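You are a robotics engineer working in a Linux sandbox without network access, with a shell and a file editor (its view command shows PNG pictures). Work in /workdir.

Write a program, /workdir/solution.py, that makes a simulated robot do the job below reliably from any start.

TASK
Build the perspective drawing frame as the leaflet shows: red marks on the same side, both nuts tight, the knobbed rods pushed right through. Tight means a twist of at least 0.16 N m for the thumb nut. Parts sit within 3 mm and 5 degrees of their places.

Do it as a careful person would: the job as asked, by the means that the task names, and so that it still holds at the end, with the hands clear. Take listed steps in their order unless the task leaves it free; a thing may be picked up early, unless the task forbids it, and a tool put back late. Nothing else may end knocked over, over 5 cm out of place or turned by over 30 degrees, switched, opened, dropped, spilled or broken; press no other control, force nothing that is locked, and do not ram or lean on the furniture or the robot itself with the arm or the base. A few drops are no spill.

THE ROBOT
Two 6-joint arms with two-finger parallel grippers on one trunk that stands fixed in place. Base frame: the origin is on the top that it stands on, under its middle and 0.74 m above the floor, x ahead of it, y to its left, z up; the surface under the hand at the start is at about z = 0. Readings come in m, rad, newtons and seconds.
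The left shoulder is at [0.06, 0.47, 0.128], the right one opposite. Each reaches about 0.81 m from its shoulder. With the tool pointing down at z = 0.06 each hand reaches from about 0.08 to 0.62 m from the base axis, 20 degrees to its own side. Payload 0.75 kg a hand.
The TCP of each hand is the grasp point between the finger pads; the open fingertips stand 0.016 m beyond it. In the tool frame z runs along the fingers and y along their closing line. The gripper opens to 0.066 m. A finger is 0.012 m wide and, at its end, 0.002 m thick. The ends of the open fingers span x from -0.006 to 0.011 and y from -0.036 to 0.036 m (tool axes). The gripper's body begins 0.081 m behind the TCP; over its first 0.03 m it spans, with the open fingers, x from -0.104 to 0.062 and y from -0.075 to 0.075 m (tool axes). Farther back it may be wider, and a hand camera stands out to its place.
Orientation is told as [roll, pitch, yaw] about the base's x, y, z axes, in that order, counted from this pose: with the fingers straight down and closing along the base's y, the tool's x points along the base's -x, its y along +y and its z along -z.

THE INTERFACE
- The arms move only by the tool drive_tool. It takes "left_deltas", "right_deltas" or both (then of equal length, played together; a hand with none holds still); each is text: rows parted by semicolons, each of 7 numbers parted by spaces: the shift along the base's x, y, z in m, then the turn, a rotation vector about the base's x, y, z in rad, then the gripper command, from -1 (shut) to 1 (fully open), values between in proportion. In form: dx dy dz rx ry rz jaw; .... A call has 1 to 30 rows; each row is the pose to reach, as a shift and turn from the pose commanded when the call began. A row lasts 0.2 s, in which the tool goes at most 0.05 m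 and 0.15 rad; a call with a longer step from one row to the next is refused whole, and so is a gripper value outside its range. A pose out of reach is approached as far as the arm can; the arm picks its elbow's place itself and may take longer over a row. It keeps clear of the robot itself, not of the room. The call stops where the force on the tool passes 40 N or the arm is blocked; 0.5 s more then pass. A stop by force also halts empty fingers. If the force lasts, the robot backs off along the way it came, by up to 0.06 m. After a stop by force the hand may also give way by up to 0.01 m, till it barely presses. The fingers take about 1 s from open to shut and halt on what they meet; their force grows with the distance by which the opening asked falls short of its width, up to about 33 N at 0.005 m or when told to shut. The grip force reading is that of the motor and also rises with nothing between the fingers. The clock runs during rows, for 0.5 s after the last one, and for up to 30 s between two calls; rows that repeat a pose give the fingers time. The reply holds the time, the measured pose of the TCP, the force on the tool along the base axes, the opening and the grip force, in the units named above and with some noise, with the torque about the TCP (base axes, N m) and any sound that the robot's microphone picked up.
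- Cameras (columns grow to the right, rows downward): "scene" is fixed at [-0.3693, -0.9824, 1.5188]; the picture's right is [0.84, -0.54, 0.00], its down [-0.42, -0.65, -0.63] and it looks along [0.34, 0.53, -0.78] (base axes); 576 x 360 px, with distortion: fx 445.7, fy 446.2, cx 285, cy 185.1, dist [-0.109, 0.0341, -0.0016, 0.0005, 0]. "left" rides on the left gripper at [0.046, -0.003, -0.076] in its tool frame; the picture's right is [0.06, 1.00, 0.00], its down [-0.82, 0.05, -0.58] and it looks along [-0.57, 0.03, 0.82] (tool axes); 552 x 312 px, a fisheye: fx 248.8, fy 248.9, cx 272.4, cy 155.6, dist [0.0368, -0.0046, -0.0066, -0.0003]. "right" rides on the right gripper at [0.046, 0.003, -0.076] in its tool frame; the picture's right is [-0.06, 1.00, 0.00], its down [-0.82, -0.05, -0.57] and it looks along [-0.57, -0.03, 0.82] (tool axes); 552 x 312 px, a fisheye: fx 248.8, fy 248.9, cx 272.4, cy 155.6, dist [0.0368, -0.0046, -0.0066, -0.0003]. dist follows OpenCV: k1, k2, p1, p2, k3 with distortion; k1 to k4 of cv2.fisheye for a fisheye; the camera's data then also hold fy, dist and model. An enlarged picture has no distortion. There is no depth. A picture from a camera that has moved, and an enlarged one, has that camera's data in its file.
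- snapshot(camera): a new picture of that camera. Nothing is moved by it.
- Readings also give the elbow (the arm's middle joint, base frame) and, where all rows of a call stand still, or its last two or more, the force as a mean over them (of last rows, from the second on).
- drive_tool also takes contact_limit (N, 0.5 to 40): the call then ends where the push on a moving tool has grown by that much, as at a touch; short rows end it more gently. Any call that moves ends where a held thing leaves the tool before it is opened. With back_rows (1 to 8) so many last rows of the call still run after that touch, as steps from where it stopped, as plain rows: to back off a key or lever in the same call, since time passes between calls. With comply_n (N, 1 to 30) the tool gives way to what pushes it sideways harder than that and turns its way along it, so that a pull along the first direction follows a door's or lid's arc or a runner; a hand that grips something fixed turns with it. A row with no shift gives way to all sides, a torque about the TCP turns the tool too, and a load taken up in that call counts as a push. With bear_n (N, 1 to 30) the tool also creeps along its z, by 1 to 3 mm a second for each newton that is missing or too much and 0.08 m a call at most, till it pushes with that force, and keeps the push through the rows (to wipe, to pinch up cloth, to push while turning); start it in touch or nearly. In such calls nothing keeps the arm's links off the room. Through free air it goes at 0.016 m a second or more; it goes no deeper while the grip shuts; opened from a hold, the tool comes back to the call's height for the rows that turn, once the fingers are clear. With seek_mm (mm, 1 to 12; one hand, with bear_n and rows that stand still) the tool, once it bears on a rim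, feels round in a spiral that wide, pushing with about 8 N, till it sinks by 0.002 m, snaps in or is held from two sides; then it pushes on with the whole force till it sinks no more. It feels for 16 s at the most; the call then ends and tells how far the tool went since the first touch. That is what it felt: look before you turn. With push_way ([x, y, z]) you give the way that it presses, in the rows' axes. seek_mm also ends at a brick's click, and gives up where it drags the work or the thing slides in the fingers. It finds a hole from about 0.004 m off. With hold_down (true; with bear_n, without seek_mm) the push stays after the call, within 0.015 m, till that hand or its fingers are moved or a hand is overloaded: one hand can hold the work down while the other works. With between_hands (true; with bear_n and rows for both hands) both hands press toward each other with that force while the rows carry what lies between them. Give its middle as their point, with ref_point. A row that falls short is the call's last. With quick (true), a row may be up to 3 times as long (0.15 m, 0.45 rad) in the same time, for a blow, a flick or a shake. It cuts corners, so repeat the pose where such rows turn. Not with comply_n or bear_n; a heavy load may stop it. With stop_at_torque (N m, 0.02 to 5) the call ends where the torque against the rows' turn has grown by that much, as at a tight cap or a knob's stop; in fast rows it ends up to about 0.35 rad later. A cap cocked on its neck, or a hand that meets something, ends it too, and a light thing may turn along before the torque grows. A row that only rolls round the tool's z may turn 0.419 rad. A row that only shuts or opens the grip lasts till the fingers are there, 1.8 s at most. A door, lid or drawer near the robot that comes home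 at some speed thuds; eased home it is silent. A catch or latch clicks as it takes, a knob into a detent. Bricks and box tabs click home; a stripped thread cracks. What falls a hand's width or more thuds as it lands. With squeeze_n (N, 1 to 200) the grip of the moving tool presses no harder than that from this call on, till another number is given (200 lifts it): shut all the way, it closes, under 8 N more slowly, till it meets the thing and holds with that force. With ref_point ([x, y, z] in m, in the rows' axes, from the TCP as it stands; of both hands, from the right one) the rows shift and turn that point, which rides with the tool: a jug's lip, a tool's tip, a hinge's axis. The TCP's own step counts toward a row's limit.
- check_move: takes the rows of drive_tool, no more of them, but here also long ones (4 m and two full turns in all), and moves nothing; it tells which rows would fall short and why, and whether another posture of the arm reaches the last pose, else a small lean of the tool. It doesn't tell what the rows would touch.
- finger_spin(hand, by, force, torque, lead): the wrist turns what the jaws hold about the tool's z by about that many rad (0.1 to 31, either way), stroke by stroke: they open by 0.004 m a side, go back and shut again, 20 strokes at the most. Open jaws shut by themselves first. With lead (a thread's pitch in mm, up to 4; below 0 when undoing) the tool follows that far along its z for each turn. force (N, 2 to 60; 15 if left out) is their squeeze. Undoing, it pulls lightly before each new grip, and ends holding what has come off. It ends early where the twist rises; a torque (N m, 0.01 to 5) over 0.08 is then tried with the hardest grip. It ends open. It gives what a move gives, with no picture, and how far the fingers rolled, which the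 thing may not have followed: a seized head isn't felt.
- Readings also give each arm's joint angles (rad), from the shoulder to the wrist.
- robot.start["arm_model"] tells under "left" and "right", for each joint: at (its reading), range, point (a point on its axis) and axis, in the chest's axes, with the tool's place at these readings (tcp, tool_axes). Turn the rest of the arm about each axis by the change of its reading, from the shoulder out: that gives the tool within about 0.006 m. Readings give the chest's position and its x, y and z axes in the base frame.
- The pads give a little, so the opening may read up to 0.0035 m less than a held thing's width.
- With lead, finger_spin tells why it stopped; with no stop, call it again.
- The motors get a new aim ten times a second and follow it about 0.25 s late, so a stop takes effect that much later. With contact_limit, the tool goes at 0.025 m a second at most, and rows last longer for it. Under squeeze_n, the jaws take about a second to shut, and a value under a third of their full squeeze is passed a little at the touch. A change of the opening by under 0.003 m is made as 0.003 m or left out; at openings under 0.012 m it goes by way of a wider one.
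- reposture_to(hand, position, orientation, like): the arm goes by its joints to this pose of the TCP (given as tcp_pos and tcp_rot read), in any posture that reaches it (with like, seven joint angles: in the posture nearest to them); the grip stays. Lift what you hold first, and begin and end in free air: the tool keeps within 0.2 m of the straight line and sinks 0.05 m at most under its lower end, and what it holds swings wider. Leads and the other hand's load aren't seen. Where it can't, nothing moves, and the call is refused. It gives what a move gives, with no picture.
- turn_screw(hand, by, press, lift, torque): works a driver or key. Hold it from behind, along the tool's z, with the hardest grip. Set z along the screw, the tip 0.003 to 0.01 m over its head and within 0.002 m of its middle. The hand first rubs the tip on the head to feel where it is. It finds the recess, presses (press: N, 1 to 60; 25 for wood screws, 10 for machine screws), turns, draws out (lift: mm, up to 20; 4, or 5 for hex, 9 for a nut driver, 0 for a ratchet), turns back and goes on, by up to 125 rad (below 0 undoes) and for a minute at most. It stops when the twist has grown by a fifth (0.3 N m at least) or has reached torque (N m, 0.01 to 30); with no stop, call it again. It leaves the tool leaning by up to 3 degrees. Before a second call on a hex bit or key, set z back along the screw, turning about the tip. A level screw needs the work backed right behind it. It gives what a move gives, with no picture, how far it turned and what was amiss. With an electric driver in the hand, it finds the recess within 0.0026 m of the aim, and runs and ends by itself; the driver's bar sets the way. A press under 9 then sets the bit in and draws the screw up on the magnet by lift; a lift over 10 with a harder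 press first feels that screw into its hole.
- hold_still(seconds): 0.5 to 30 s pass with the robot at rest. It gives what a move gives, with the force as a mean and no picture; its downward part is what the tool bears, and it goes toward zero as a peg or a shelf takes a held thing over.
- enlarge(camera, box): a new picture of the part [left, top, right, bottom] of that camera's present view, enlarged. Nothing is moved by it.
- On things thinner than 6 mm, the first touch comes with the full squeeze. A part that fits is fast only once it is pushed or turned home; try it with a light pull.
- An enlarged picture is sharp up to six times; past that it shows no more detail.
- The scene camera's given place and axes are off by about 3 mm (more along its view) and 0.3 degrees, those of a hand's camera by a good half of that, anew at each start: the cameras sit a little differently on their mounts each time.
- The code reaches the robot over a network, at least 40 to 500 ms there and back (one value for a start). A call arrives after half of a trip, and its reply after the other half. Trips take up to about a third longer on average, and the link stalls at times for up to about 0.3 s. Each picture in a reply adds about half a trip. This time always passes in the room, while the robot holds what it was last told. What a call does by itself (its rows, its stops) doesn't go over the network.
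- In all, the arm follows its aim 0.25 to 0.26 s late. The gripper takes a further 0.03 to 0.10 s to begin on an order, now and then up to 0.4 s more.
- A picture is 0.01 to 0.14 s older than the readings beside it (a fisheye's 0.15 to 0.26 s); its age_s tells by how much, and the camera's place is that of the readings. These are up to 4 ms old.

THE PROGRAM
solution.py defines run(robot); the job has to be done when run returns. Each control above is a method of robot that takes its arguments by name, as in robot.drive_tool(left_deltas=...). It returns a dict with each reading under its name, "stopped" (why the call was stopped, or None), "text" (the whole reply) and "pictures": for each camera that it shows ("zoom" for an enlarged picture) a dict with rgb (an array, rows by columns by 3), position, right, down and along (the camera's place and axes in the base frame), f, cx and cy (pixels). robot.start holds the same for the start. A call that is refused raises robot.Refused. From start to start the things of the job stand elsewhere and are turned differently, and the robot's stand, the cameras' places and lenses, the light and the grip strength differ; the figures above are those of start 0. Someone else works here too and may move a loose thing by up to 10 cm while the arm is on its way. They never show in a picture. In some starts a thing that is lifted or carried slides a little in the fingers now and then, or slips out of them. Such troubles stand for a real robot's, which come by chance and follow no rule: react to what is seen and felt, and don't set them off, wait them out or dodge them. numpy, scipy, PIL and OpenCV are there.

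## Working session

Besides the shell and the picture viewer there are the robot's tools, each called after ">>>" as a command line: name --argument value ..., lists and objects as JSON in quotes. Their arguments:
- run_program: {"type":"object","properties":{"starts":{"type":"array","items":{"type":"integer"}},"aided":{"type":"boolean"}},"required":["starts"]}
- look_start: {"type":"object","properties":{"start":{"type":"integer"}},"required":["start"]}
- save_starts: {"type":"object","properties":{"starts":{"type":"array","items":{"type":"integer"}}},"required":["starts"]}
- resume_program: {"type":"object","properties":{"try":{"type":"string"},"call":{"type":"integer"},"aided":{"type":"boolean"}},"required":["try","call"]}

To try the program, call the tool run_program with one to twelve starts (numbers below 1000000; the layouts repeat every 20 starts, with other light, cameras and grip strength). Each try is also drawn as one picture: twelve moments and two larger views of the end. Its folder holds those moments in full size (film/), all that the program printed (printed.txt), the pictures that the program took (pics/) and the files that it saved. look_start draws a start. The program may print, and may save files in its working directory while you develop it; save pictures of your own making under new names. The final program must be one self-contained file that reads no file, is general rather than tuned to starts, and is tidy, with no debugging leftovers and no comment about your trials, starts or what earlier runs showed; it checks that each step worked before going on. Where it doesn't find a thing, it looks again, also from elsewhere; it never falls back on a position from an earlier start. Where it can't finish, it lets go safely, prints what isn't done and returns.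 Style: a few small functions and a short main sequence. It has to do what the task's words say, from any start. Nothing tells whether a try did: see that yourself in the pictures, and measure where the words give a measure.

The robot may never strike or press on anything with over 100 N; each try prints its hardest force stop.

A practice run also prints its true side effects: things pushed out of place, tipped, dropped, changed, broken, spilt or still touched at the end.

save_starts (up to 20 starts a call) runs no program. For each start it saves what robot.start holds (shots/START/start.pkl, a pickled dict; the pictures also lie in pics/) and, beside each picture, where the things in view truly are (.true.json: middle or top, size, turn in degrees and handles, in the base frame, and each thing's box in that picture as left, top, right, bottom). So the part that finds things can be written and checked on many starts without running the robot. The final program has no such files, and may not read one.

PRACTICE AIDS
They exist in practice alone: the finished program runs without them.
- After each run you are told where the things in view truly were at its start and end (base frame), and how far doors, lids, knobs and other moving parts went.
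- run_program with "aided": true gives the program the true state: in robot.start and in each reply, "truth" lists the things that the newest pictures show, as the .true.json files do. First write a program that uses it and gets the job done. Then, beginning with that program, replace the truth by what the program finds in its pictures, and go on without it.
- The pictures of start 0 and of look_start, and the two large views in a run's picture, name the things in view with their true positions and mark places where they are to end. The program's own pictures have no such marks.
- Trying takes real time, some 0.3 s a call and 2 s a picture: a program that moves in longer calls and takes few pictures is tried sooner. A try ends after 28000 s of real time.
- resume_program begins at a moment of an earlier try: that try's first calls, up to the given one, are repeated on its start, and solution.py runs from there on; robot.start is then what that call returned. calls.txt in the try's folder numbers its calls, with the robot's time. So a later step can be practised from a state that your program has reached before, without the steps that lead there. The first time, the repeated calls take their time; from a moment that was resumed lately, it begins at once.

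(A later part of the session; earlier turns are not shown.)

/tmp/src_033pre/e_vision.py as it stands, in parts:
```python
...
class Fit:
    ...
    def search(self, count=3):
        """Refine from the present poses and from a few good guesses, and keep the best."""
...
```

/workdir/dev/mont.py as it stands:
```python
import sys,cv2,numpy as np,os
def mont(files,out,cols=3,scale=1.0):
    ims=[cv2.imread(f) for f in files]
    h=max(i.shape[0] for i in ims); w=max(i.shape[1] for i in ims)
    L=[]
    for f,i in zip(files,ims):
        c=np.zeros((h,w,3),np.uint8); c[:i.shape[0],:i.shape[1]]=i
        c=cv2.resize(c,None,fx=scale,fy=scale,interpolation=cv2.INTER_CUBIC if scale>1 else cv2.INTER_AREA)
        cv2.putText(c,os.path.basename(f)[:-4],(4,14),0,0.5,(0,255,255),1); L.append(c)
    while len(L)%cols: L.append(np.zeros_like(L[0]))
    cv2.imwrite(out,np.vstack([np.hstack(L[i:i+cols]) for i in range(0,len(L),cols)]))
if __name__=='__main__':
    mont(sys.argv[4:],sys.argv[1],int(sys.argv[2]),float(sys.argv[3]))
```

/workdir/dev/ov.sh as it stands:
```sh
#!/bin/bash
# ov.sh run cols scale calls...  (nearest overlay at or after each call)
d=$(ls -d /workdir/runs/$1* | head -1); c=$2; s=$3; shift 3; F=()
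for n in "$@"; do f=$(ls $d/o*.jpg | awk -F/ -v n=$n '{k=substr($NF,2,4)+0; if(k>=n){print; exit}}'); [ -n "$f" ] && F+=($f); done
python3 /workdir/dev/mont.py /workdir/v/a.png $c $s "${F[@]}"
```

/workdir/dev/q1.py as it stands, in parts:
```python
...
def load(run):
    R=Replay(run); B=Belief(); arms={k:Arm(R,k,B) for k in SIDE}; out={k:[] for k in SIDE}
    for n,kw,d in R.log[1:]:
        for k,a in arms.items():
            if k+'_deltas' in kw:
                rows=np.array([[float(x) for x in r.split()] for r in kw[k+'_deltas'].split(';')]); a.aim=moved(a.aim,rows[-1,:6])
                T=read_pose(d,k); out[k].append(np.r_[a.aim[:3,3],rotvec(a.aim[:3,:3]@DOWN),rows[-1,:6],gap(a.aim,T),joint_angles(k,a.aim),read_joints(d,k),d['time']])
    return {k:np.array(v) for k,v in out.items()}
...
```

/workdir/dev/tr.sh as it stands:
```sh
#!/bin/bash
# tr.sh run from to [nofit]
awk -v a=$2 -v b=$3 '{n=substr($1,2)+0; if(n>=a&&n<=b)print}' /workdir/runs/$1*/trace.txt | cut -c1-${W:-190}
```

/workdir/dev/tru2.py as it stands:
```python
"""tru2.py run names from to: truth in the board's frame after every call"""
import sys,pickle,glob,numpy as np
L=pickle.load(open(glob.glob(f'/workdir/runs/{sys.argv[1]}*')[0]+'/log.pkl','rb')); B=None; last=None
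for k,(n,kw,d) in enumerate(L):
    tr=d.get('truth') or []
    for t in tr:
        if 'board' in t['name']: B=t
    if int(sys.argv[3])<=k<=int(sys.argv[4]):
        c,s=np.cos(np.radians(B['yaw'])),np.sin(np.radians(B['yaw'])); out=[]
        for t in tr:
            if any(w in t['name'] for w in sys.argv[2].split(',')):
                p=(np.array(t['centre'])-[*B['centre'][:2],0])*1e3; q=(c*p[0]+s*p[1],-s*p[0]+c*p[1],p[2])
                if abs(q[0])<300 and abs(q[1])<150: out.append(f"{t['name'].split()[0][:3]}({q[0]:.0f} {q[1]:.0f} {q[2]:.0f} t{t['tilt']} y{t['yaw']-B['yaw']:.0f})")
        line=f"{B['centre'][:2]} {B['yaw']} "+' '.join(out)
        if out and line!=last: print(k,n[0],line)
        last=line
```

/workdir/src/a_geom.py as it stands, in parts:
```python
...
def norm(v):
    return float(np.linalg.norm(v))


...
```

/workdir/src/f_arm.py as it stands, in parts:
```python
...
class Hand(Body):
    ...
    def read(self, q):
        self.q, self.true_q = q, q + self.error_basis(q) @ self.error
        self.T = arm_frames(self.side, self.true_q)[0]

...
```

```bash
cd /workdir; cat > dev/nuts.py <<'E'
import sys,pickle,glob,re,numpy as np
for d in sorted(glob.glob(f'/workdir/runs/{sys.argv[1]}*')):
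    L=pickle.load(open(d+'/log.pkl','rb')); T=open(d+'/trace.txt').read().split('\n')
    def tru(k):
        tr=L[k][2].get('truth') or []; n=[t for t in tr if 'nut' in t['name'] and t['centre'][2]>0.1]; u=[t for t in tr if 'upright' in t['name']]
        s='left' if 'left_deltas' in L[k][1] else 'right'; p=np.array(L[k][2][s+'_tcp_pos'])
        if not n or not u: return '-'
        n=min(n,key=lambda t:np.linalg.norm(t['centre']-p)); u=min(u,key=lambda t:np.linalg.norm(t['centre']-p))
        return '(%.0f %.0f %.0f t%d u%d)'%(*((np.array(n['centre'])-u['centre'])[:2]*1e3),n['centre'][2]*1e3,n['tilt'],u['tilt'])
    for i,l in enumerate(T):
        if 'peck nut' in l:
            k=int(l[1:].split()[0]); F=re.search(r'F\([^)]*\)',T[i-1]).group(0); st=next((x for x in T[i:] if 'stroke' in x),'')
            k2=int(st[1:].split()[0]) if st else k
            print(d[-3:],k,T[i-1].split()[2],'before',T[i-2].split('off')[-1],'peck',l.split('nut')[1],F,tru(k),'| stroke',' '.join(st.split()[3:10]),tru(k2),tru(k2+2))
E
python3 dev/nuts.py 033
```

```text
300 281 r before  (-1.4 -0.6 13.4)(0.0 0.0 -0.1) peck  (1.1 -0.0 2.6) F(1.3 0.9 9.9) (1 0 187 t0 u0) | stroke (1.4 0.4 4.9) op 0.0216 tw 0.07 (0 0 187 t0 u0) (0 0 187 t0 u0)
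300 429 l before  (1.2 -2.6 13.5)(0.9 0.7 -0.1) peck  (0.8 0.0 4.2) F(2.7 -5.7 1.7) (0 0 188 t0 u0) | stroke (4.3 0.6 8.1) op 0.0216 tw 0.07 (-3 0 188 t2 u2) (0 0 187 t0 u0)
302 246 r before  (-0.2 0.6 13.3)(0.0 -0.4 -0.2) peck  (-0.1 0.4 6.6) F(3.0 5.4 6.3) (-1 -1 190 t1 u0) | stroke (0.8 3.1 10.3) op 0.0218 tw 0.06 (-3 -1 190 t2 u0) -
303 308 r before  (-0.5 1.4 12.6)(0.3 -0.2 -0.1) peck  (0.0 -0.1 2.6) F(3.5 6.4 2.6) (-1 0 188 t0 u0) | stroke (-1.4 1.4 5.8) op 0.0231 tw 0.05 (-2 -1 187 t1 u1) (0 0 187 t0 u0)
303 423 l before  (-0.1 -0.2 13.5)(-0.5 -0.5 0.0) peck  (1.1 -1.3 6.1) F(1.3 -2.7 12.8) (-1 2 190 t1 u1) | stroke (0.3 -3.8 6.3) op 0.0216 tw 0.03 (-5 -2 190 t2 u1) (-13 -181 181 t0 u0)
304 272 r before  (0.1 -1.4 13.4)(-0.2 -0.1 -0.2) peck  (0.2 0.7 2.3) F(4.5 6.4 3.3) (0 1 188 t0 u0) | stroke (-1.7 0.8 5.6) op 0.0216 tw 0.06 (-1 0 187 t1 u1) (0 0 187 t0 u0)
304 389 l before  (-1.3 -2.6 12.7)(0.3 -1.1 -0.0) peck  (0.8 -0.7 4.3) F(1.8 -2.0 11.4) (0 0 187 t0 u0) | stroke (0.5 -0.7 5.8) op 0.0227 tw 0.11 (0 0 187 t0 u0) (0 0 187 t0 u0)
306 347 r before  (-0.6 0.8 12.9)(0.4 0.0 -0.2) peck  (-0.1 0.2 5.1) F(4.4 6.2 5.3) (-2 -1 190 t1 u0) | stroke (-1.4 2.6 9.1) op 0.0215 tw 0.06 (-3 -2 191 t0 u0) (-4 -9 183 t55 u0)
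307 272 r before  (0.5 0.7 13.0)(0.5 0.3 -0.1) peck  (0.0 0.5 2.3) F(4.0 6.0 3.6) (0 1 188 t0 u0) | stroke (-0.6 1.2 5.5) op 0.0217 tw 0.08 (-1 0 187 t0 u0) (0 0 187 t0 u0)
307 389 l before  (-0.3 0.7 13.6)(0.4 0.1 0.1) peck  (0.4 -0.3 6.0) F(2.9 -4.2 5.1) (-2 1 190 t1 u0) | stroke (0.3 -1.7 9.7) op 0.0216 tw 0.07 (-2 1 190 t2 u1) (-30 -180 181 t0 u1)
308 269 r before  (-0.3 0.1 12.0)(-0.3 0.0 0.1) peck  (-0.6 0.3 2.8) F(3.6 6.0 2.8) (-1 -1 188 t1 u1) | stroke (-1.3 3.6 6.2) op 0.0216 tw 0.09 (-1 0 187 t1 u1) (0 0 187 t0 u0)
308 378 l before  (-0.1 -0.1 12.8)(-0.4 -0.1 0.2) peck  (0.2 -1.0 3.1) F(2.2 -3.0 10.4) (0 -1 187 t0 u0) | stroke (-0.0 -0.9 3.9) op 0.0216 tw 0.08 (0 0 187 t0 u0) (0 0 187 t0 u0)
315 255 r before  (0.5 0.3 12.3)(-0.0 -0.4 -0.1) peck  (-0.4 0.6 2.7) F(4.2 5.8 3.5) (0 1 188 t0 u0) | stroke (-0.8 2.1 5.8) op 0.023 tw 0.08 (-1 1 187 t1 u1) (0 0 187 t0 u0)
315 367 l before  (1.0 0.7 11.5)(0.7 0.4 0.1) peck  (0.3 2.4 3.5) F(2.0 -2.7 9.8) (0 -1 188 t1 u1) | stroke (1.9 1.3 4.0) op 0.0216 tw 0.08 (-2 -1 187 t1 u1) (0 0 187 t0 u0)
317 318 r before  (-0.0 0.6 12.2)(-0.4 -0.3 -0.0) peck  (0.9 0.4 5.5) F(2.9 4.8 5.5) (-2 -1 190 t1 u0) | stroke (0.7 2.3 9.5) op 0.0216 tw 0.04 (-2 -2 190 t4 u0) -
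317 372 r before  (0.1 0.4 12.2)(0.1 0.0 -0.0) peck  (0.9 -0.6 0.5) F(0.3 0.0 1.3) (-1 -1 190 t178 u0) | stroke (1.5 -0.9 2.5) op 0.0219 tw 0.06 (-1 -1 189 t178 u0) (1 0 182 t180 u0)
319 272 r before  (-0.3 0.6 11.6)(0.1 0.2 -0.2) peck  (0.1 -0.2 2.2) F(3.7 5.1 2.1) (0 0 188 t0 u0) | stroke (-1.1 0.2 5.2) op 0.0216 tw 0.08 (0 -1 187 t1 u1) (0 0 187 t0 u0)
319 389 l before  (0.7 0.3 13.2)(-0.1 -0.3 0.1) peck  (0.1 -0.1 3.1) F(3.1 -5.6 4.3) (0 0 187 t0 u0) | stroke (0.1 0.9 6.6) op 0.0216 tw 0.07 (-1 0 187 t0 u0) (0 0 187 t0 u0)
```

```bash
cd /workdir; W=150 dev/tr.sh 033_start315 425 520 | grep -v "fit@\|   [lr] n" | cut -c1-150 | head -60; python3 dev/tru2.py 033_start315 knobbed,upright 440 520 | cut -c1-200 | awk 'NR%3==0' | head -30
```

```text
[433 1206s]       tw 0.14 q6 81.1 None 0.0212
[434 1207s]       tw 0.19 q6 78.8 None 0.0212
[435 1209s]       tw 0.18 q6 76.8 None 0.0212
[436 1210s]       tw 0.18 q6 74.9 None 0.0212
[437 1211s]       tw 0.16 q6 72.9 None 0.0212
[438 1213s]       tw 0.22 q6 71.1 None 0.0212
[439 1214s]       tw 0.26 q6 69.3 None 0.0212
[440 1215s]       tw 0.24 q6 67.1 None 0.0212
[441 1216s]       tw 0.21 q6 65.5 None 0.0214
[442 1218s]       tw 0.27 q6 63.3 None 0.0214
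[443 1219s]       tw 0.29 q6 61.3 None 0.0214
[444 1220s]       tw 0.34 q6 59.1 None 0.0214
[445 1222s]       tw 0.26 q6 57.3 None 0.0214
[446 1223s]       tw 0.28 q6 55.2 None 0.0214
[447 1224s]       tw 0.25 q6 53.2 None 0.0214
[448 1226s]       tw 0.29 q6 51.3 None 0.0214
[449 1227s]       tw 0.29 q6 49.4 None 0.0214
[450 1228s]       tw 0.28 q6 47.3 None 0.0214
[451 1229s]       tw 0.36 q6 45.0 None 0.0214
[452 1231s]       tw 0.31 q6 43.5 None 0.0214
[453 1232s]       tw 0.31 q6 41.5 None 0.0216
[454 1233s]       tw 0.35 q6 39.5 None 0.0219
[457 1239s] install -> done
[457 1239s] install ===== knobbed rod
[457 1239s] fetch knobbed rod (217.9 -257.2 20.8) yaw -40.6 z (-0.4 -0.9 0.0) by right tilt -70 w 5 cost 3.4 cpu 183
[464 1260s] fetch -> opening 3.7
[467 1265s]    tip swung (0.1 -0.1 -2.1)
[467 1265s] look -> True off (-4.0 1.9 141.4)(0.8 2.1 0.0)
[468 1269s] line_up -> (-0.5 -1.0 117.5)
[469 1269s]    tip swung (0.1 -0.1 -1.3)
[469 1269s] look -> True off (-0.6 -1.2 118.1)(-0.5 0.2 -0.0)
[471 1275s] line_up -> (-0.7 -1.0 117.3)
[472 1275s]    tip swung (0.3 -0.6 -7.1)
[472 1275s] look -> True off (6.3 -0.5 118.7)(-0.0 -2.9 0.1)
[473 1281s] peck knobbed rod (6.3 3.1 8.4)
[474 1284s] line_up -> (-0.3 0.2 118.2)
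[475 1284s]    tip swung (0.1 0.0 -1.8)
[475 1284s] look -> True off (-13.8 -2.5 118.2)(-1.1 4.5 -0.0)
[476 1289s] peck knobbed rod (-0.1 -0.4 0.6)
[476 1289s] enter -> 110 True (-0.1 -0.4 103.6)
[478 1295s] look -> True off (-2.5 1.2 -2.2)(1.0 0.4 -0.1)
[478 1295s] press_home -> True (-2.5 1.2 -2.2)
[482 1301s] push_home knobbed rod
[482 1301s] fetch knobbed rod (267.7 -97.3 75.4) yaw 89.6 z (-0.0 -1.0 -0.0) by right tilt -45 w 15 cost 2.2 cpu 187
[489 1320s] fetch -> opening 14.5
[491 1323s] look -> True off (-6.7 0.3 62.4)(-0.2 2.1 0.1)
[492 1326s] line_up -> (-0.6 -0.5 37.0)
[493 1326s] look -> True off (-0.8 -0.3 37.6)(-0.3 -0.0 0.1)
[494 1330s] line_up -> (0.0 0.8 37.7)
[495 1330s] look -> True off (-0.3 1.0 38.8)(0.1 0.0 0.3)
[496 1335s] peck knobbed rod (1.3 1.5 1.5)
[496 1335s] enter -> 30 True (1.3 1.5 24.5)
[498 1337s] look -> True off (12.6 6.0 10.4)(0.8 -1.8 -0.4)
[500 1340s] look -> True off (-5.4 2.8 7.3)(0.0 1.6 -0.0)
[500 1340s] wiggle (5, 0.003) at (-5.4 2.8 7.3)
[503 1349s] look -> True off (4.3 3.1 24.3)(0.4 -1.8 -0.0)
[503 1349s] wiggle (5, 0.006) at (4.3 3.1 24.3)
[506 1359s] look -> False off (19.8 6.8 25.8)(0.6 -5.9 -0.0)
[506 1359s] wiggle (8, 0.006) at (19.8 6.8 25.8)
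[509 1368s] look -> False off (-3.4 12.3 9.4)(0.8 1.2 0.4)
442 d [0.205, 0.03] -90.0 dri(91 65 97 t0 y-2) dri(-91 65 97 t0 y-2) kno(246 -25 20 t90 y247) kno(265 22 20 t90 y247)
466 d [0.205, 0.03] -90.0 dri(91 65 97 t0 y-2) dri(-91 65 97 t0 y-2) kno(246 -25 20 t90 y247) kno(248 64 78 t91 y196)
469 e [0.205, 0.03] -90.0 dri(91 65 97 t0 y-2) dri(-91 65 97 t0 y-2) kno(246 -25 20 t90 y247) kno(224 64 79 t89 y-18)
472 e [0.205, 0.03] -90.0 dri(91 65 97 t0 y-2) dri(-91 65 97 t0 y-2) kno(246 -25 20 t90 y247) kno(223 64 79 t89 y-14)
475 e [0.205, 0.03] -90.0 dri(91 65 97 t0 y-2) dri(-91 65 97 t0 y-2) kno(246 -25 20 t90 y247) kno(223 64 81 t94 y186)
478 e [0.205, 0.03] -90.0 dri(91 65 97 t0 y-2) dri(-91 65 97 t0 y-2) kno(246 -25 20 t90 y247) kno(104 64 77 t91 y214)
489 d [0.205, 0.03] -90.0 dri(91 65 97 t0 y-2) dri(-91 65 97 t0 y-2) kno(246 -25 20 t90 y247) kno(103 64 76 t95 y178)
492 d [0.206, 0.033] -89.0 dri(90 65 97 t0 y-2) dri(-91 65 97 t0 y-2) kno(249 -30 20 t90 y246) kno(49 65 75 t87 y-1)
497 d [0.206, 0.033] -89.0 dri(90 65 97 t0 y-2) dri(-92 65 97 t0 y-2) kno(249 -30 20 t90 y246) kno(34 66 73 t86 y-22)
500 e [0.206, 0.034] -88.0 dri(91 65 98 t0 y-3) dri(-91 66 97 t0 y-2) kno(249 -35 20 t90 y245) kno(35 66 74 t86 y-6)
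503 e [0.206, 0.034] -88.0 dri(91 65 98 t0 y-3) dri(-91 66 97 t0 y-2) kno(249 -35 20 t90 y245) kno(35 67 73 t85 y-5)
506 e [0.207, 0.036] -88.0 dri(90 66 97 t0 y-2) dri(-92 64 97 t0 y-2) kno(251 -36 20 t90 y245) kno(34 68 73 t85 y-5)
509 e [0.207, 0.048] -85.0 dri(91 64 97 t0 y-2) dri(-91 65 97 t0 y-2) kno(261 -50 20 t90 y242) kno(36 67 76 t89 y-13)
513 d [0.207, 0.049] -85.0 dri(90 65 97 t0 y-2) dri(-91 65 97 t0 y-2) kno(262 -50 20 t90 y242) kno(36 67 73 t86 y1)
```

```bash
cd /workdir; W=150 dev/tr.sh 033_start315 476 500 | grep -v "board\|upright\|rail" | cut -c1-150; python3 dev/tru2.py 033_start315 knobbed 478 500 | cut -c1-200; dev/ov.sh 033_start315 4 0.6 472 475 478 481 486 491 495 498
```

```text
[476 1289s]    r n18 to (269.1 -213.9 83.8) miss (-0.1 -0.6 -0.0)(0.1 0.0 0.1) F(-3.2 -3.7 -1.1) op 3.7 push 
[476 1289s] peck knobbed rod (-0.1 -0.4 0.6)
[476 1289s] enter -> 110 True (-0.1 -0.4 103.6)
[477 1295s]    r n22 to (268.6 -110.9 83.8) miss (-0.5 2.0 1.5)(0.5 -0.1 0.3) F(-0.2 -4.7 -0.4) op 3.7 push 
[478 1295s]    fit@478 knobbed rod 0.71x45 moved (0.0 0.1 0.3)(-0.1 0.1 -1.3) 
[478 1295s] look -> True off (-2.5 1.2 -2.2)(1.0 0.4 -0.1)
[478 1295s] press_home -> True (-2.5 1.2 -2.2)
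[479 1297s]    r n1 to (267.5 -108.5 84.8) miss (-0.2 0.7 0.1)(0.1 0.0 -0.0) F(0.0 0.8 0.2) op 3.7 push 
[481 1301s]    r n8 to (267.5 -123.4 137.7) miss (-0.5 -0.0 -1.2)(-0.2 0.2 0.2) F(-0.1 0.4 -2.3) op 21.6 sag(-2 4 1 0 -0 -9) 
[482 1301s]    fit@482 knobbed rod 0.86x77 moved (-1.1 3.3 -1.9)(2.6 0.0 -1.2) 
[482 1301s] push_home knobbed rod
[482 1301s] fetch knobbed rod (267.7 -97.3 75.4) yaw 89.6 z (-0.0 -1.0 -0.0) by right tilt -45 w 15 cost 2.2 cpu 187
[483 1308s]    r n20 to (265.4 -225.4 117.8) miss (1.7 -0.7 1.4)(0.2 -0.1 -0.2) F(-0.2 0.9 2.3) op 32.7 sag(-8 4 -2 0 4 -9) 
[484 1308s]    fit@484 knobbed rod 0.77x64 moved (0.3 0.8 -1.3)(1.7 0.0 0.2) 
[485 1311s]    r n9 to (266.4 -210.3 99.9) miss (-1.8 0.4 -0.1)(-0.1 0.0 -0.2) F(-2.7 -2.0 0.2) op 32.7 sag(-3 -1 2 2 -1 -5) 
[486 1314s]    r n9 to (266.4 -210.3 99.9) miss (0.3 1.0 0.4)(0.3 0.0 0.1) F(-2.7 -1.9 1.4) op 32.7 sag(-3 1 1 5 -0 -8) 
[487 1314s]    fit@487 knobbed rod 0.69x108 moved (0.1 0.0 0.1)(-0.1 -0.0 0.1) 
[488 1319s]    r n14 to (266.6 -183.3 77.1) miss (-1.0 -0.8 -1.1)(0.1 -0.1 0.1) F(-1.9 -3.2 0.6) op 32.7 sag(-4 1 5 12 1 -15) 
[489 1320s] fetch -> opening 14.5
[490 1323s]    r n6 to (268.8 -145.8 85.6) miss (2.2 -1.4 0.4)(0.1 -0.5 0.0) F(-2.2 -3.0 -0.9) op 14.3 sag(-10 0 6 15 0 -15) 
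[491 1323s]    fit@491 knobbed rod 0.87x53 moved (-0.1 -0.2 2.8)(2.1 -0.0 0.1) 
[491 1323s] look -> True off (-6.7 0.3 62.4)(-0.2 2.1 0.1)
[492 1326s]    r n9 to (268.7 -123.1 85.9) miss (0.7 1.0 1.1)(-0.1 -0.2 0.3) F(-2.3 -3.8 0.6) op 14.3 sag(-9 1 0 5 4 -9) 
[492 1326s] line_up -> (-0.6 -0.5 37.0)
[493 1326s]    fit@493 knobbed rod 0.88x51 moved (-0.2 -0.1 0.2)(0.1 -0.0 0.1) 
[493 1326s] look -> True off (-0.8 -0.3 37.6)(-0.3 -0.0 0.1)
[494 1330s]    r n8 to (268.5 -123.1 85.8) miss (0.8 0.3 -0.0)(-0.0 -0.4 0.0) F(-1.4 -4.2 0.2) op 14.3 sag(-9 2 -0 5 1 -11) 
[494 1330s] line_up -> (0.0 0.8 37.7)
[495 1330s]    fit@495 knobbed rod 0.84x137 moved (0.1 -1.1 0.4)(0.0 0.0 -0.1) 
[495 1330s] look -> True off (-0.3 1.0 38.8)(0.1 0.0 0.3)
[496 1335s]    r n16 to (268.6 -107.0 85.4) miss (0.5 -1.4 -0.6)(-0.2 0.2 -0.3) F(-2.6 -6.7 0.4) op 14.3 push 
[496 1335s] peck knobbed rod (1.3 1.5 1.5)
[496 1335s] enter -> 30 True (1.3 1.5 24.5)
[497 1337s]    r n6 to (268.6 -84.0 85.4) miss (2.6 -9.5 -4.9)(-1.1 0.4 -0.7) F(-5.7 -20.8 2.6) op 11.3 push 
[498 1337s]    fit@498 knobbed rod 0.62x34 moved (0.1 -0.3 -1.8)(-0.7 -0.0 -0.1) 
[498 1337s] look -> True off (12.6 6.0 10.4)(0.8 -1.8 -0.4)
[499 1340s]    r n4 to (268.4 -83.9 86.1) miss (3.4 -7.2 -5.2)(-0.9 -0.3 -0.2) F(-1.3 -18.0 0.8) op 10.8 push 
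[500 1340s]    fit@500 knobbed rod 0.51x35 moved (-0.1 -0.6 0.7)(0.6 0.1 -0.0) REJECTED
[500 1340s]    fit@500 knobbed rod 0.74x34 moved (-0.6 0.1 8.1)(2.5 0.2 0.2) 
[500 1340s] look -> True off (-5.4 2.8 7.3)(0.0 1.6 -0.0)
[500 1340s] wiggle (5, 0.003) at (-5.4 2.8 7.3)
478 e [0.205, 0.03] -90.0 kno(246 -25 20 t90 y247) kno(104 64 77 t91 y214)
479 d [0.205, 0.03] -90.0 kno(246 -25 20 t90 y247) kno(103 64 77 t91 y207)
480 d [0.205, 0.03] -90.0 kno(246 -25 20 t90 y247) kno(103 64 76 t95 y180)
489 d [0.205, 0.03] -90.0 kno(246 -25 20 t90 y247) kno(103 64 76 t95 y178)
490 d [0.206, 0.033] -89.0 kno(249 -30 20 t90 y246) kno(74 65 78 t90 y-65)
491 e [0.206, 0.033] -89.0 kno(249 -30 20 t90 y246) kno(74 65 78 t90 y-61)
492 d [0.206, 0.033] -89.0 kno(249 -30 20 t90 y246) kno(49 65 75 t87 y-1)
494 d [0.206, 0.033] -89.0 kno(249 -30 20 t90 y246) kno(49 65 75 t87 y3)
496 d [0.206, 0.033] -89.0 kno(249 -30 20 t90 y246) kno(34 66 75 t88 y-9)
497 d [0.206, 0.033] -89.0 kno(249 -30 20 t90 y246) kno(34 66 73 t86 y-22)
498 e [0.206, 0.033] -89.0 kno(249 -30 20 t90 y246) kno(34 66 73 t86 y-21)
499 d [0.206, 0.034] -88.0 kno(249 -35 20 t90 y245) kno(35 66 74 t86 y-5)
500 e [0.206, 0.034] -88.0 kno(249 -35 20 t90 y245) kno(35 66 74 t86 y-6)
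```

View /workdir/v/a.png

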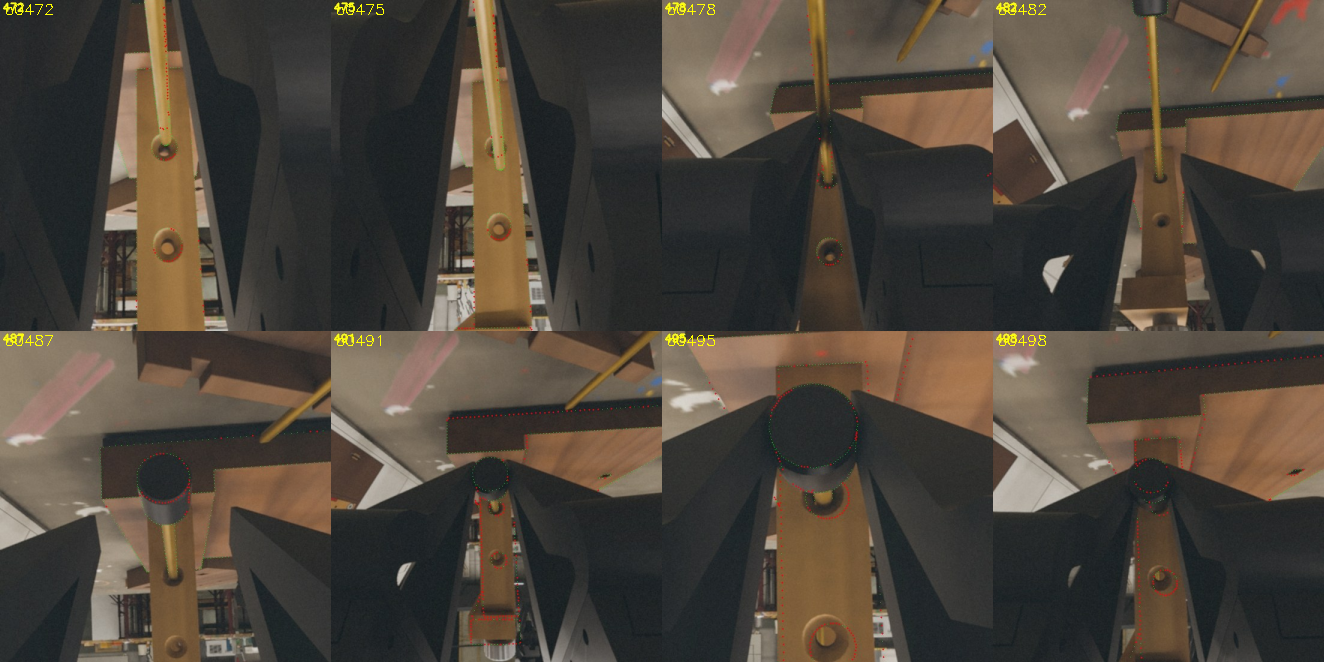

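```bash
cd /workdir; W=150 dev/tr.sh 033_start300 590 648 | grep -v "fit@.*\(board\|upright\|rail\) \(0.[6-9]\|1.0\)" | grep -v "0.00x0" | cut -c1-140 | tail -62 | head -48; python3 dev/tru2.py 033_start300 knobbed 600 648 | cut -c1-100 | awk 'NR%2' | head -24
```

```text
[621 1627s] peck knobbed rod (2.9 -0.3 7.3)
[622 1630s]    r n9 to (259.9 -168.9 76.9) miss (0.2 -0.7 -0.6)(-0.1 -0.4 0.3) F(-0.7 -3.3 -0.7) op 7.9 sag(-9 -4 2 -11 2 -0) 
[622 1630s] line_up -> (0.8 -0.6 38.7)
[623 1630s]    fit@623 board 0.13x47 moved (-0.2 0.1 0.0)(0.0 0.0 0.0) REJECTED
[623 1630s]    fit@623 knobbed rod 0.96x152 moved (-0.2 -0.1 0.3)(0.1 0.0 0.1) 
[623 1630s] look -> True off (0.3 -1.2 38.8)(-0.4 0.0 0.4)
[624 1634s]    r n16 to (261.0 -153.8 75.1) miss (1.1 -7.5 -0.9)(-0.5 -0.1 -0.5) F(-10.8 -25.1 11.3) op 7.9 push 
[624 1634s] peck knobbed rod (2.5 4.0 7.3)
[625 1637s]    r n9 to (260.1 -168.8 76.7) miss (-0.2 -0.1 0.0)(-0.1 0.0 0.0) F(-1.6 -3.7 -0.4) op 7.9 sag(-9 -5 2 -13 2 2) 
[625 1637s] line_up -> (0.1 -0.3 38.2)
[626 1637s]    fit@626 board 0.12x48 moved (-0.1 0.0 0.0)(0.0 0.0 0.0) REJECTED
[626 1637s]    fit@626 knobbed rod 0.97x152 moved (-0.1 0.0 -0.2)(-0.0 0.0 0.1) 
[626 1637s] look -> True off (0.6 -0.6 38.2)(-0.1 -0.1 -0.0)
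[627 1642s]    r n16 to (264.2 -154.3 75.3) miss (-0.6 -7.0 -2.4)(-0.3 0.3 -0.5) F(-10.1 -25.6 11.5) op 7.9 push 
[627 1642s] peck knobbed rod (3.6 2.1 7.0)
[628 1644s]    r n9 to (260.1 -168.8 76.9) miss (0.5 -0.5 -0.7)(-0.0 -0.0 -0.1) F(-1.9 -3.3 -0.1) op 7.9 sag(-11 -3 3 -10 2 -2) 
[628 1644s] line_up -> (0.7 0.9 38.4)
[629 1644s]    fit@629 board 0.14x49 moved (-0.1 0.0 -0.0)(-0.0 0.0 0.0) REJECTED
[629 1644s]    fit@629 knobbed rod 0.98x152 moved (-0.1 -0.0 -0.6)(-0.3 0.1 0.1) 
[629 1644s] look -> True off (2.5 -0.1 38.6)(-0.1 -0.4 -0.0)
[630 1649s]    r n16 to (262.6 -154.0 80.4) miss (1.1 -6.5 -1.9)(-0.6 0.1 -0.5) F(-6.7 -22.4 6.9) op 7.9 push 
[630 1649s] peck knobbed rod (4.1 3.9 6.3)
[631 1651s]    r n9 to (260.1 -168.8 77.2) miss (1.2 0.9 1.4)(0.2 0.1 -0.3) F(-1.4 -3.8 0.9) op 7.8 sag(-10 -4 0 -8 1 1) 
[632 1654s]    r n9 to (260.1 -168.8 77.2) miss (0.6 0.2 1.0)(0.2 -0.1 -0.0) F(-0.6 -4.0 1.6) op 7.8 sag(-11 -4 -0 -7 2 0) 
[632 1654s] line_up -> (-1.8 0.7 37.7)
[633 1654s]    fit@633 board 0.55x225 moved (0.1 0.4 0.6)(-0.0 -0.2 0.1) REJECTED
[633 1654s]    fit@633 upright 0.47x84 moved (0.3 0.1 0.4)(0.0 -0.0 -0.0) REJECTED
[633 1654s]    fit@633 rail 0.25x7 moved (-0.1 0.0 0.0)(0.0 -0.0 0.0) REJECTED
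[633 1654s]    fit@633 knobbed rod 0.92x70 moved (-0.1 -0.2 -0.3)(-0.7 0.1 0.1) 
[633 1654s] look -> False off (0.3 0.5 37.9)(-0.0 -0.5 0.1)
[634 1657s]    r n8 to (260.1 -168.6 76.8) miss (0.6 -1.0 0.6)(-0.0 -0.2 -0.0) F(-2.5 -2.7 -0.2) op 7.8 sag(-13 -6 1 -10 2 0) 
[634 1657s] line_up -> (-0.6 0.9 38.9)
[635 1657s]    fit@635 board 0.10x41 moved (-0.0 0.0 0.0)(0.0 0.0 0.0) REJECTED
[635 1657s]    fit@635 upright 0.45x20 moved (0.3 -0.0 0.1)(0.0 -0.0 -0.0) REJECTED
[635 1657s]    fit@635 knobbed rod 0.95x174 moved (-0.1 -0.2 -0.3)(-0.2 0.0 0.0) 
[635 1657s] look -> False off (0.1 0.8 39.1)(0.0 -0.2 0.2)
[636 1662s]    r n16 to (262.7 -153.7 73.7) miss (-0.2 -7.5 -2.0)(-0.2 0.2 -0.9) F(-11.2 -28.3 15.2) op 7.8 push 
[636 1662s] peck knobbed rod (2.8 3.9 7.4)
[637 1664s]    r n9 to (260.2 -168.4 76.9) miss (-0.6 -0.6 -1.7)(0.0 0.5 -0.3) F(-1.4 -5.6 -0.2) op 7.7 sag(-13 -4 3 -4 3 -1) 
[638 1667s]    r n8 to (260.2 -168.4 76.9) miss (-0.5 0.9 -1.0)(-0.1 -0.2 0.1) F(-1.8 -3.3 0.1) op 7.7 sag(-10 -2 3 2 0 -7) 
[638 1667s] line_up -> (1.2 -0.9 37.2)
[639 1667s]    fit@639 board 0.39x59 moved (-1.2 -1.0 -2.4)(-0.3 0.1 0.1) REJECTED
[639 1667s]    fit@639 knobbed rod 0.97x152 moved (-0.1 -0.3 -0.3)(0.1 0.0 -0.1) 
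[639 1667s] look -> True off (1.4 -1.1 37.4)(-0.1 0.0 0.2)
[640 1671s]    r n16 to (259.8 -152.9 77.3) miss (0.9 -7.5 -1.7)(-0.5 0.0 -0.4) F(-9.4 -24.2 8.4) op 7.7 push 
[640 1671s] peck knobbed rod (3.5 3.4 7.3)
[641 1674s]    r n9 to (260.4 -168.2 77.3) miss (-1.9 -0.5 -0.5)(-0.2 -0.1 0.4) F(-1.9 -3.9 -0.5) op 7.7 sag(-9 -4 5 -2 -0 -6) 
[642 1676s]    r n8 to (260.4 -168.2 77.3) miss (-0.6 1.1 -0.4)(-0.3 0.1 0.6) F(-1.9 -3.8 -0.6) op 7.7 sag(-8 -2 2 -15 1 3) 
600 d [0.217, -0.034] -97.0 kno(46 67 77 t89 y-65)
603 d [0.217, -0.034] -97.0 kno(47 66 77 t90 y-79)
607 d [0.217, -0.034] -97.0 kno(38 67 77 t91 y236)
609 e [0.217, -0.034] -97.0 kno(46 65 77 t90 y-72)
611 d [0.217, -0.034] -97.0 kno(46 65 76 t88 y-35)
613 d [0.217, -0.034] -97.0 kno(39 65 80 t94 y188)
616 d [0.217, -0.034] -97.0 kno(39 65 76 t89 y10)
618 e [0.217, -0.034] -97.0 kno(48 64 76 t89 y23)
620 e [0.217, -0.034] -97.0 kno(48 64 77 t89 y17)
622 d [0.217, -0.034] -97.0 kno(48 64 76 t89 y44)
624 d [0.217, -0.034] -97.0 kno(39 65 78 t91 y159)
627 d [0.217, -0.034] -97.0 kno(38 66 79 t93 y169)
630 d [0.217, -0.034] -97.0 kno(38 67 73 t86 y9)
632 d [0.217, -0.033] -97.0 kno(48 64 75 t87 y24)
634 d [0.217, -0.033] -97.0 kno(48 65 75 t88 y35)
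637 d [0.217, -0.033] -97.0 kno(48 65 79 t91 y161)
639 e [0.217, -0.033] -97.0 kno(46 65 78 t90 y112)
641 d [0.217, -0.033] -97.0 kno(48 65 77 t89 y49)
644 d [0.218, -0.033] -97.0 kno(39 68 76 t89 y37)
646 d [0.218, -0.033] -97.0 kno(39 67 76 t90 y274)
```

```bash
cd /workdir; grep -n "===== knobbed\|push_home" runs/033_start300/trace.txt | head -4; W=150 dev/tr.sh 033_start300 560 606 | grep -v "0.00x0" | cut -c1-140 | grep -v "fit@.*rail" | tail -75 | head -62; python3 dev/tru2.py 033_start300 knobbed 560 603 | cut -c1-100 | tail -24
```

```text
857:[520 1420s] push_home nut
889:[548 1467s] install ===== knobbed rod
945:[570 1517s] push_home knobbed rod
1187:[647 1687s] TROUBLE in push_home the knobbed rod does not go into its seat
[581 1538s]    fit@581 board 0.91x150 moved (0.1 0.3 0.3)(0.0 -0.1 0.1) 
[581 1538s]    fit@581 upright 0.74x129 moved (0.2 -0.1 0.1)(0.0 0.0 0.0) 
[581 1538s]    fit@581 knobbed rod 0.72x60 moved (-0.0 -0.1 0.5)(0.3 -0.1 -0.0) 
[581 1538s] look -> True off (-0.8 0.1 38.4)(0.1 0.3 -0.2)
[582 1541s]    r n8 to (253.8 -204.6 87.0) miss (-0.3 0.1 0.3)(0.0 0.3 -0.0) F(-2.2 -3.6 0.4) op 14.3 sag(-9 -4 3 0 2 -13) 
[582 1541s] line_up -> (-0.3 -0.3 38.0)
[583 1541s]    fit@583 board 0.77x65 moved (-0.2 0.2 0.1)(0.0 0.0 0.0) 
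[583 1541s]    fit@583 upright 0.62x114 moved (0.0 -0.0 -0.0)(0.0 0.0 -0.0) 
[583 1541s]    fit@583 knobbed rod 0.82x159 moved (0.0 -0.3 0.5)(0.1 -0.0 -0.1) 
[583 1541s] look -> True off (-0.9 0.1 38.3)(0.1 0.1 -0.3)
[584 1546s]    r n16 to (256.4 -189.5 86.6) miss (-0.4 -0.4 0.0)(-0.0 -0.1 -0.2) F(-0.8 -4.1 -1.8) op 14.3 push 
[584 1546s] peck knobbed rod (-0.1 0.3 0.5)
[584 1546s] enter -> 30 True (-0.1 0.3 23.5)
[585 1548s]    r n6 to (260.3 -166.9 86.6) miss (-0.1 -8.1 -5.0)(-1.3 0.5 -0.2) F(-9.1 -20.7 3.5) op 10.8 push 
[586 1548s]    fit@586 board 0.79x168 moved (-0.1 0.2 0.1)(0.0 -0.0 0.0) 
[586 1548s]    fit@586 upright 0.32x88 moved (0.0 0.0 0.0)(0.0 -0.0 0.0) REJECTED
[586 1548s]    fit@586 knobbed rod 0.57x33 moved (0.1 0.6 1.3)(0.4 -0.1 0.0) REJECTED
[586 1548s]    fit@586 knobbed rod 0.78x71 moved (-3.1 -16.6 7.2)(-1.1 0.1 0.2) 
[586 1548s] look -> True off (6.1 1.6 25.4)(0.1 -2.5 -0.3)
[587 1551s]    r n7 to (263.2 -150.1 78.5) miss (1.5 -9.5 -3.3)(-1.2 0.1 -0.1) F(-8.6 -24.6 8.1) op 8.3 push 
[588 1551s]    fit@588 board 0.36x182 moved (-0.3 -0.3 -0.5)(-0.0 0.0 0.0) REJECTED
[588 1551s]    fit@588 upright 0.31x84 moved (0.0 -0.0 0.0)(0.0 0.0 -0.0) REJECTED
[588 1551s]    fit@588 knobbed rod 0.53x57 moved (-0.0 0.2 0.5)(0.2 0.0 0.1) REJECTED
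[588 1551s]    fit@588 knobbed rod 0.90x90 moved (-3.1 -17.3 -2.5)(-7.6 1.3 -0.1) 
[588 1551s] look -> False off (29.0 3.3 28.5)(0.1 -8.9 0.1)
[589 1554s]    r n11 to (259.9 -170.3 74.3) miss (0.6 -1.1 -0.6)(-0.1 0.3 -0.4) F(-1.9 -4.5 0.4) op 8.2 sag(-12 -3 4 -3 3 -4) 
[589 1554s] line_up -> (1.1 2.2 39.0)
[590 1554s]    fit@590 board 0.56x184 moved (0.5 1.2 2.2)(0.2 -0.2 0.1) REJECTED
[590 1554s]    fit@590 upright 0.48x66 moved (1.0 -0.4 -0.1)(-0.0 -0.0 -0.2) REJECTED
[590 1554s]    fit@590 knobbed rod 0.91x90 moved (0.4 -0.1 -0.7)(-0.9 0.1 -0.3) 
[590 1554s] look -> False off (3.9 3.3 39.0)(0.7 -1.0 -0.3)
[591 1558s]    r n8 to (259.8 -170.3 74.3) miss (0.5 1.6 0.6)(0.2 0.1 0.0) F(-1.3 -2.8 -0.2) op 8.2 sag(-11 -1 1 -1 5 -5) 
[591 1558s] line_up -> (-1.2 0.1 36.4)
[592 1558s]    fit@592 board 0.55x20 moved (1.5 -0.4 -0.2)(-0.0 -0.1 -0.2) REJECTED
[592 1558s]    fit@592 upright 0.91x34 moved (1.6 -0.1 0.7)(0.1 -0.1 -0.2) 
[592 1558s]    fit@592 knobbed rod 0.89x179 moved (0.6 -0.4 -2.5)(-1.9 0.5 -0.6) 
[592 1558s] look -> True off (7.1 -0.0 36.9)(0.3 -1.9 -0.4)
[593 1562s]    r n16 to (262.3 -155.2 75.1) miss (-1.4 -5.1 -0.6)(-0.5 -0.0 0.1) F(-7.5 -17.4 4.9) op 8.2 push 
[593 1562s] peck knobbed rod (2.1 -0.7 5.2)
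[594 1565s]    r n9 to (259.8 -169.9 75.1) miss (-1.4 0.7 0.3)(-0.1 -0.3 0.4) F(-1.0 -1.5 -0.3) op 8.2 sag(-8 -3 1 -3 3 -6) 
[594 1565s] line_up -> (-0.2 -2.8 37.5)
[595 1565s]    fit@595 board 0.37x30 moved (-0.4 -0.0 -0.2)(-0.0 0.1 0.0) REJECTED
[595 1565s]    fit@595 upright 0.41x59 moved (0.4 0.9 0.9)(0.1 -0.1 0.1) REJECTED
[595 1565s]    fit@595 knobbed rod 0.93x171 moved (0.1 -0.3 -2.4)(-2.0 0.3 -0.2) 
[595 1565s] look -> False off (7.3 -2.1 38.0)(-0.2 -2.1 0.3)
[596 1570s]    r n16 to (262.4 -154.8 75.7) miss (-1.5 -5.5 -1.3)(-0.6 0.2 0.0) F(-9.7 -20.0 8.3) op 8.2 push 
[596 1570s] peck knobbed rod (3.4 -0.5 5.7)
[597 1572s]    r n9 to (259.9 -169.6 75.7) miss (-1.2 -0.6 -0.2)(-0.2 -0.1 0.2) F(-2.5 -4.1 -1.3) op 8.2 sag(-6 -5 3 -10 2 -2) 
[597 1572s] line_up -> (1.0 -1.8 38.8)
[598 1572s]    fit@598 board 0.34x32 moved (-0.2 -0.0 -0.2)(-0.0 0.0 0.0) REJECTED
[598 1572s]    fit@598 upright 0.68x79 moved (0.8 0.7 1.3)(0.2 -0.1 -0.0) 
[598 1572s]    fit@598 knobbed rod 0.95x165 moved (0.1 -0.2 -1.1)(-0.9 0.1 -0.0) 
[598 1572s] look -> True off (6.0 -2.4 39.9)(-0.2 -1.3 0.1)
[599 1577s]    r n16 to (262.4 -154.7 75.9) miss (-1.3 -6.6 -1.7)(-0.3 0.2 -0.3) F(-12.2 -23.1 7.4) op 8.0 push 
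[599 1577s] peck knobbed rod (2.8 0.7 6.7)
[600 1580s]    r n9 to (259.8 -169.4 75.9) miss (-0.3 0.5 -0.2)(0.1 0.4 -0.2) F(-2.0 -3.5 0.8) op 8.0 sag(-5 -4 2 -10 3 4) 
[600 1580s] line_up -> (0.2 0.2 37.5)
[601 1580s]    fit@601 board 0.20x35 moved (-0.2 0.0 0.0)(0.0 0.0 0.0) REJECTED
[601 1580s]    fit@601 upright 0.69x84 moved (0.2 0.0 0.1)(0.0 0.0 -0.1) 
[601 1580s]    fit@601 knobbed rod 0.97x151 moved (-0.1 -0.2 -0.5)(-0.8 0.1 0.1) 
[601 1580s] look -> True off (2.7 -0.4 37.8)(0.0 -0.8 -0.4)
[602 1584s]    r n16 to (260.8 -154.1 75.8) miss (-0.2 -7.3 -1.7)(-0.5 0.1 -0.2) F(-9.7 -21.3 8.4) op 8.0 push 
564 d [0.215, -0.038] -99.0 kno(211 64 78 t89 y2)
565 d [0.215, -0.038] -99.0 kno(106 64 78 t89 y23)
566 e [0.215, -0.038] -99.0 kno(105 64 78 t89 y24)
567 d [0.215, -0.038] -99.0 kno(105 65 78 t89 y28)
568 d [0.215, -0.038] -99.0 kno(105 65 76 t95 y180)
577 d [0.215, -0.038] -99.0 kno(105 65 76 t95 y178)
578 d [0.216, -0.037] -98.0 kno(76 64 77 t90 y8)
579 e [0.216, -0.037] -98.0 kno(76 64 77 t89 y9)
580 d [0.216, -0.037] -98.0 kno(54 64 75 t87 y-5)
582 d [0.216, -0.037] -98.0 kno(53 64 74 t86 y-4)
584 d [0.216, -0.037] -98.0 kno(38 65 73 t85 y1)
585 d [0.216, -0.037] -98.0 kno(34 65 74 t85 y-9)
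587 d [0.216, -0.035] -98.0 kno(34 67 73 t85 y-9)
589 d [0.217, -0.034] -97.0 kno(49 64 78 t91 y224)
591 d [0.217, -0.034] -97.0 kno(46 65 78 t90 y252)
593 d [0.217, -0.034] -97.0 kno(38 67 76 t89 y-44)
594 d [0.217, -0.034] -97.0 kno(47 65 77 t90 y-57)
595 e [0.217, -0.034] -97.0 kno(47 65 77 t90 y-55)
596 d [0.217, -0.034] -97.0 kno(38 67 77 t90 y248)
597 d [0.217, -0.034] -97.0 kno(48 65 78 t90 y233)
599 d [0.217, -0.034] -97.0 kno(38 67 76 t90 y-76)
600 d [0.217, -0.034] -97.0 kno(46 67 77 t89 y-65)
602 d [0.217, -0.034] -97.0 kno(38 67 76 t90 y275)
603 d [0.217, -0.034] -97.0 kno(47 66 77 t90 y-79)
```

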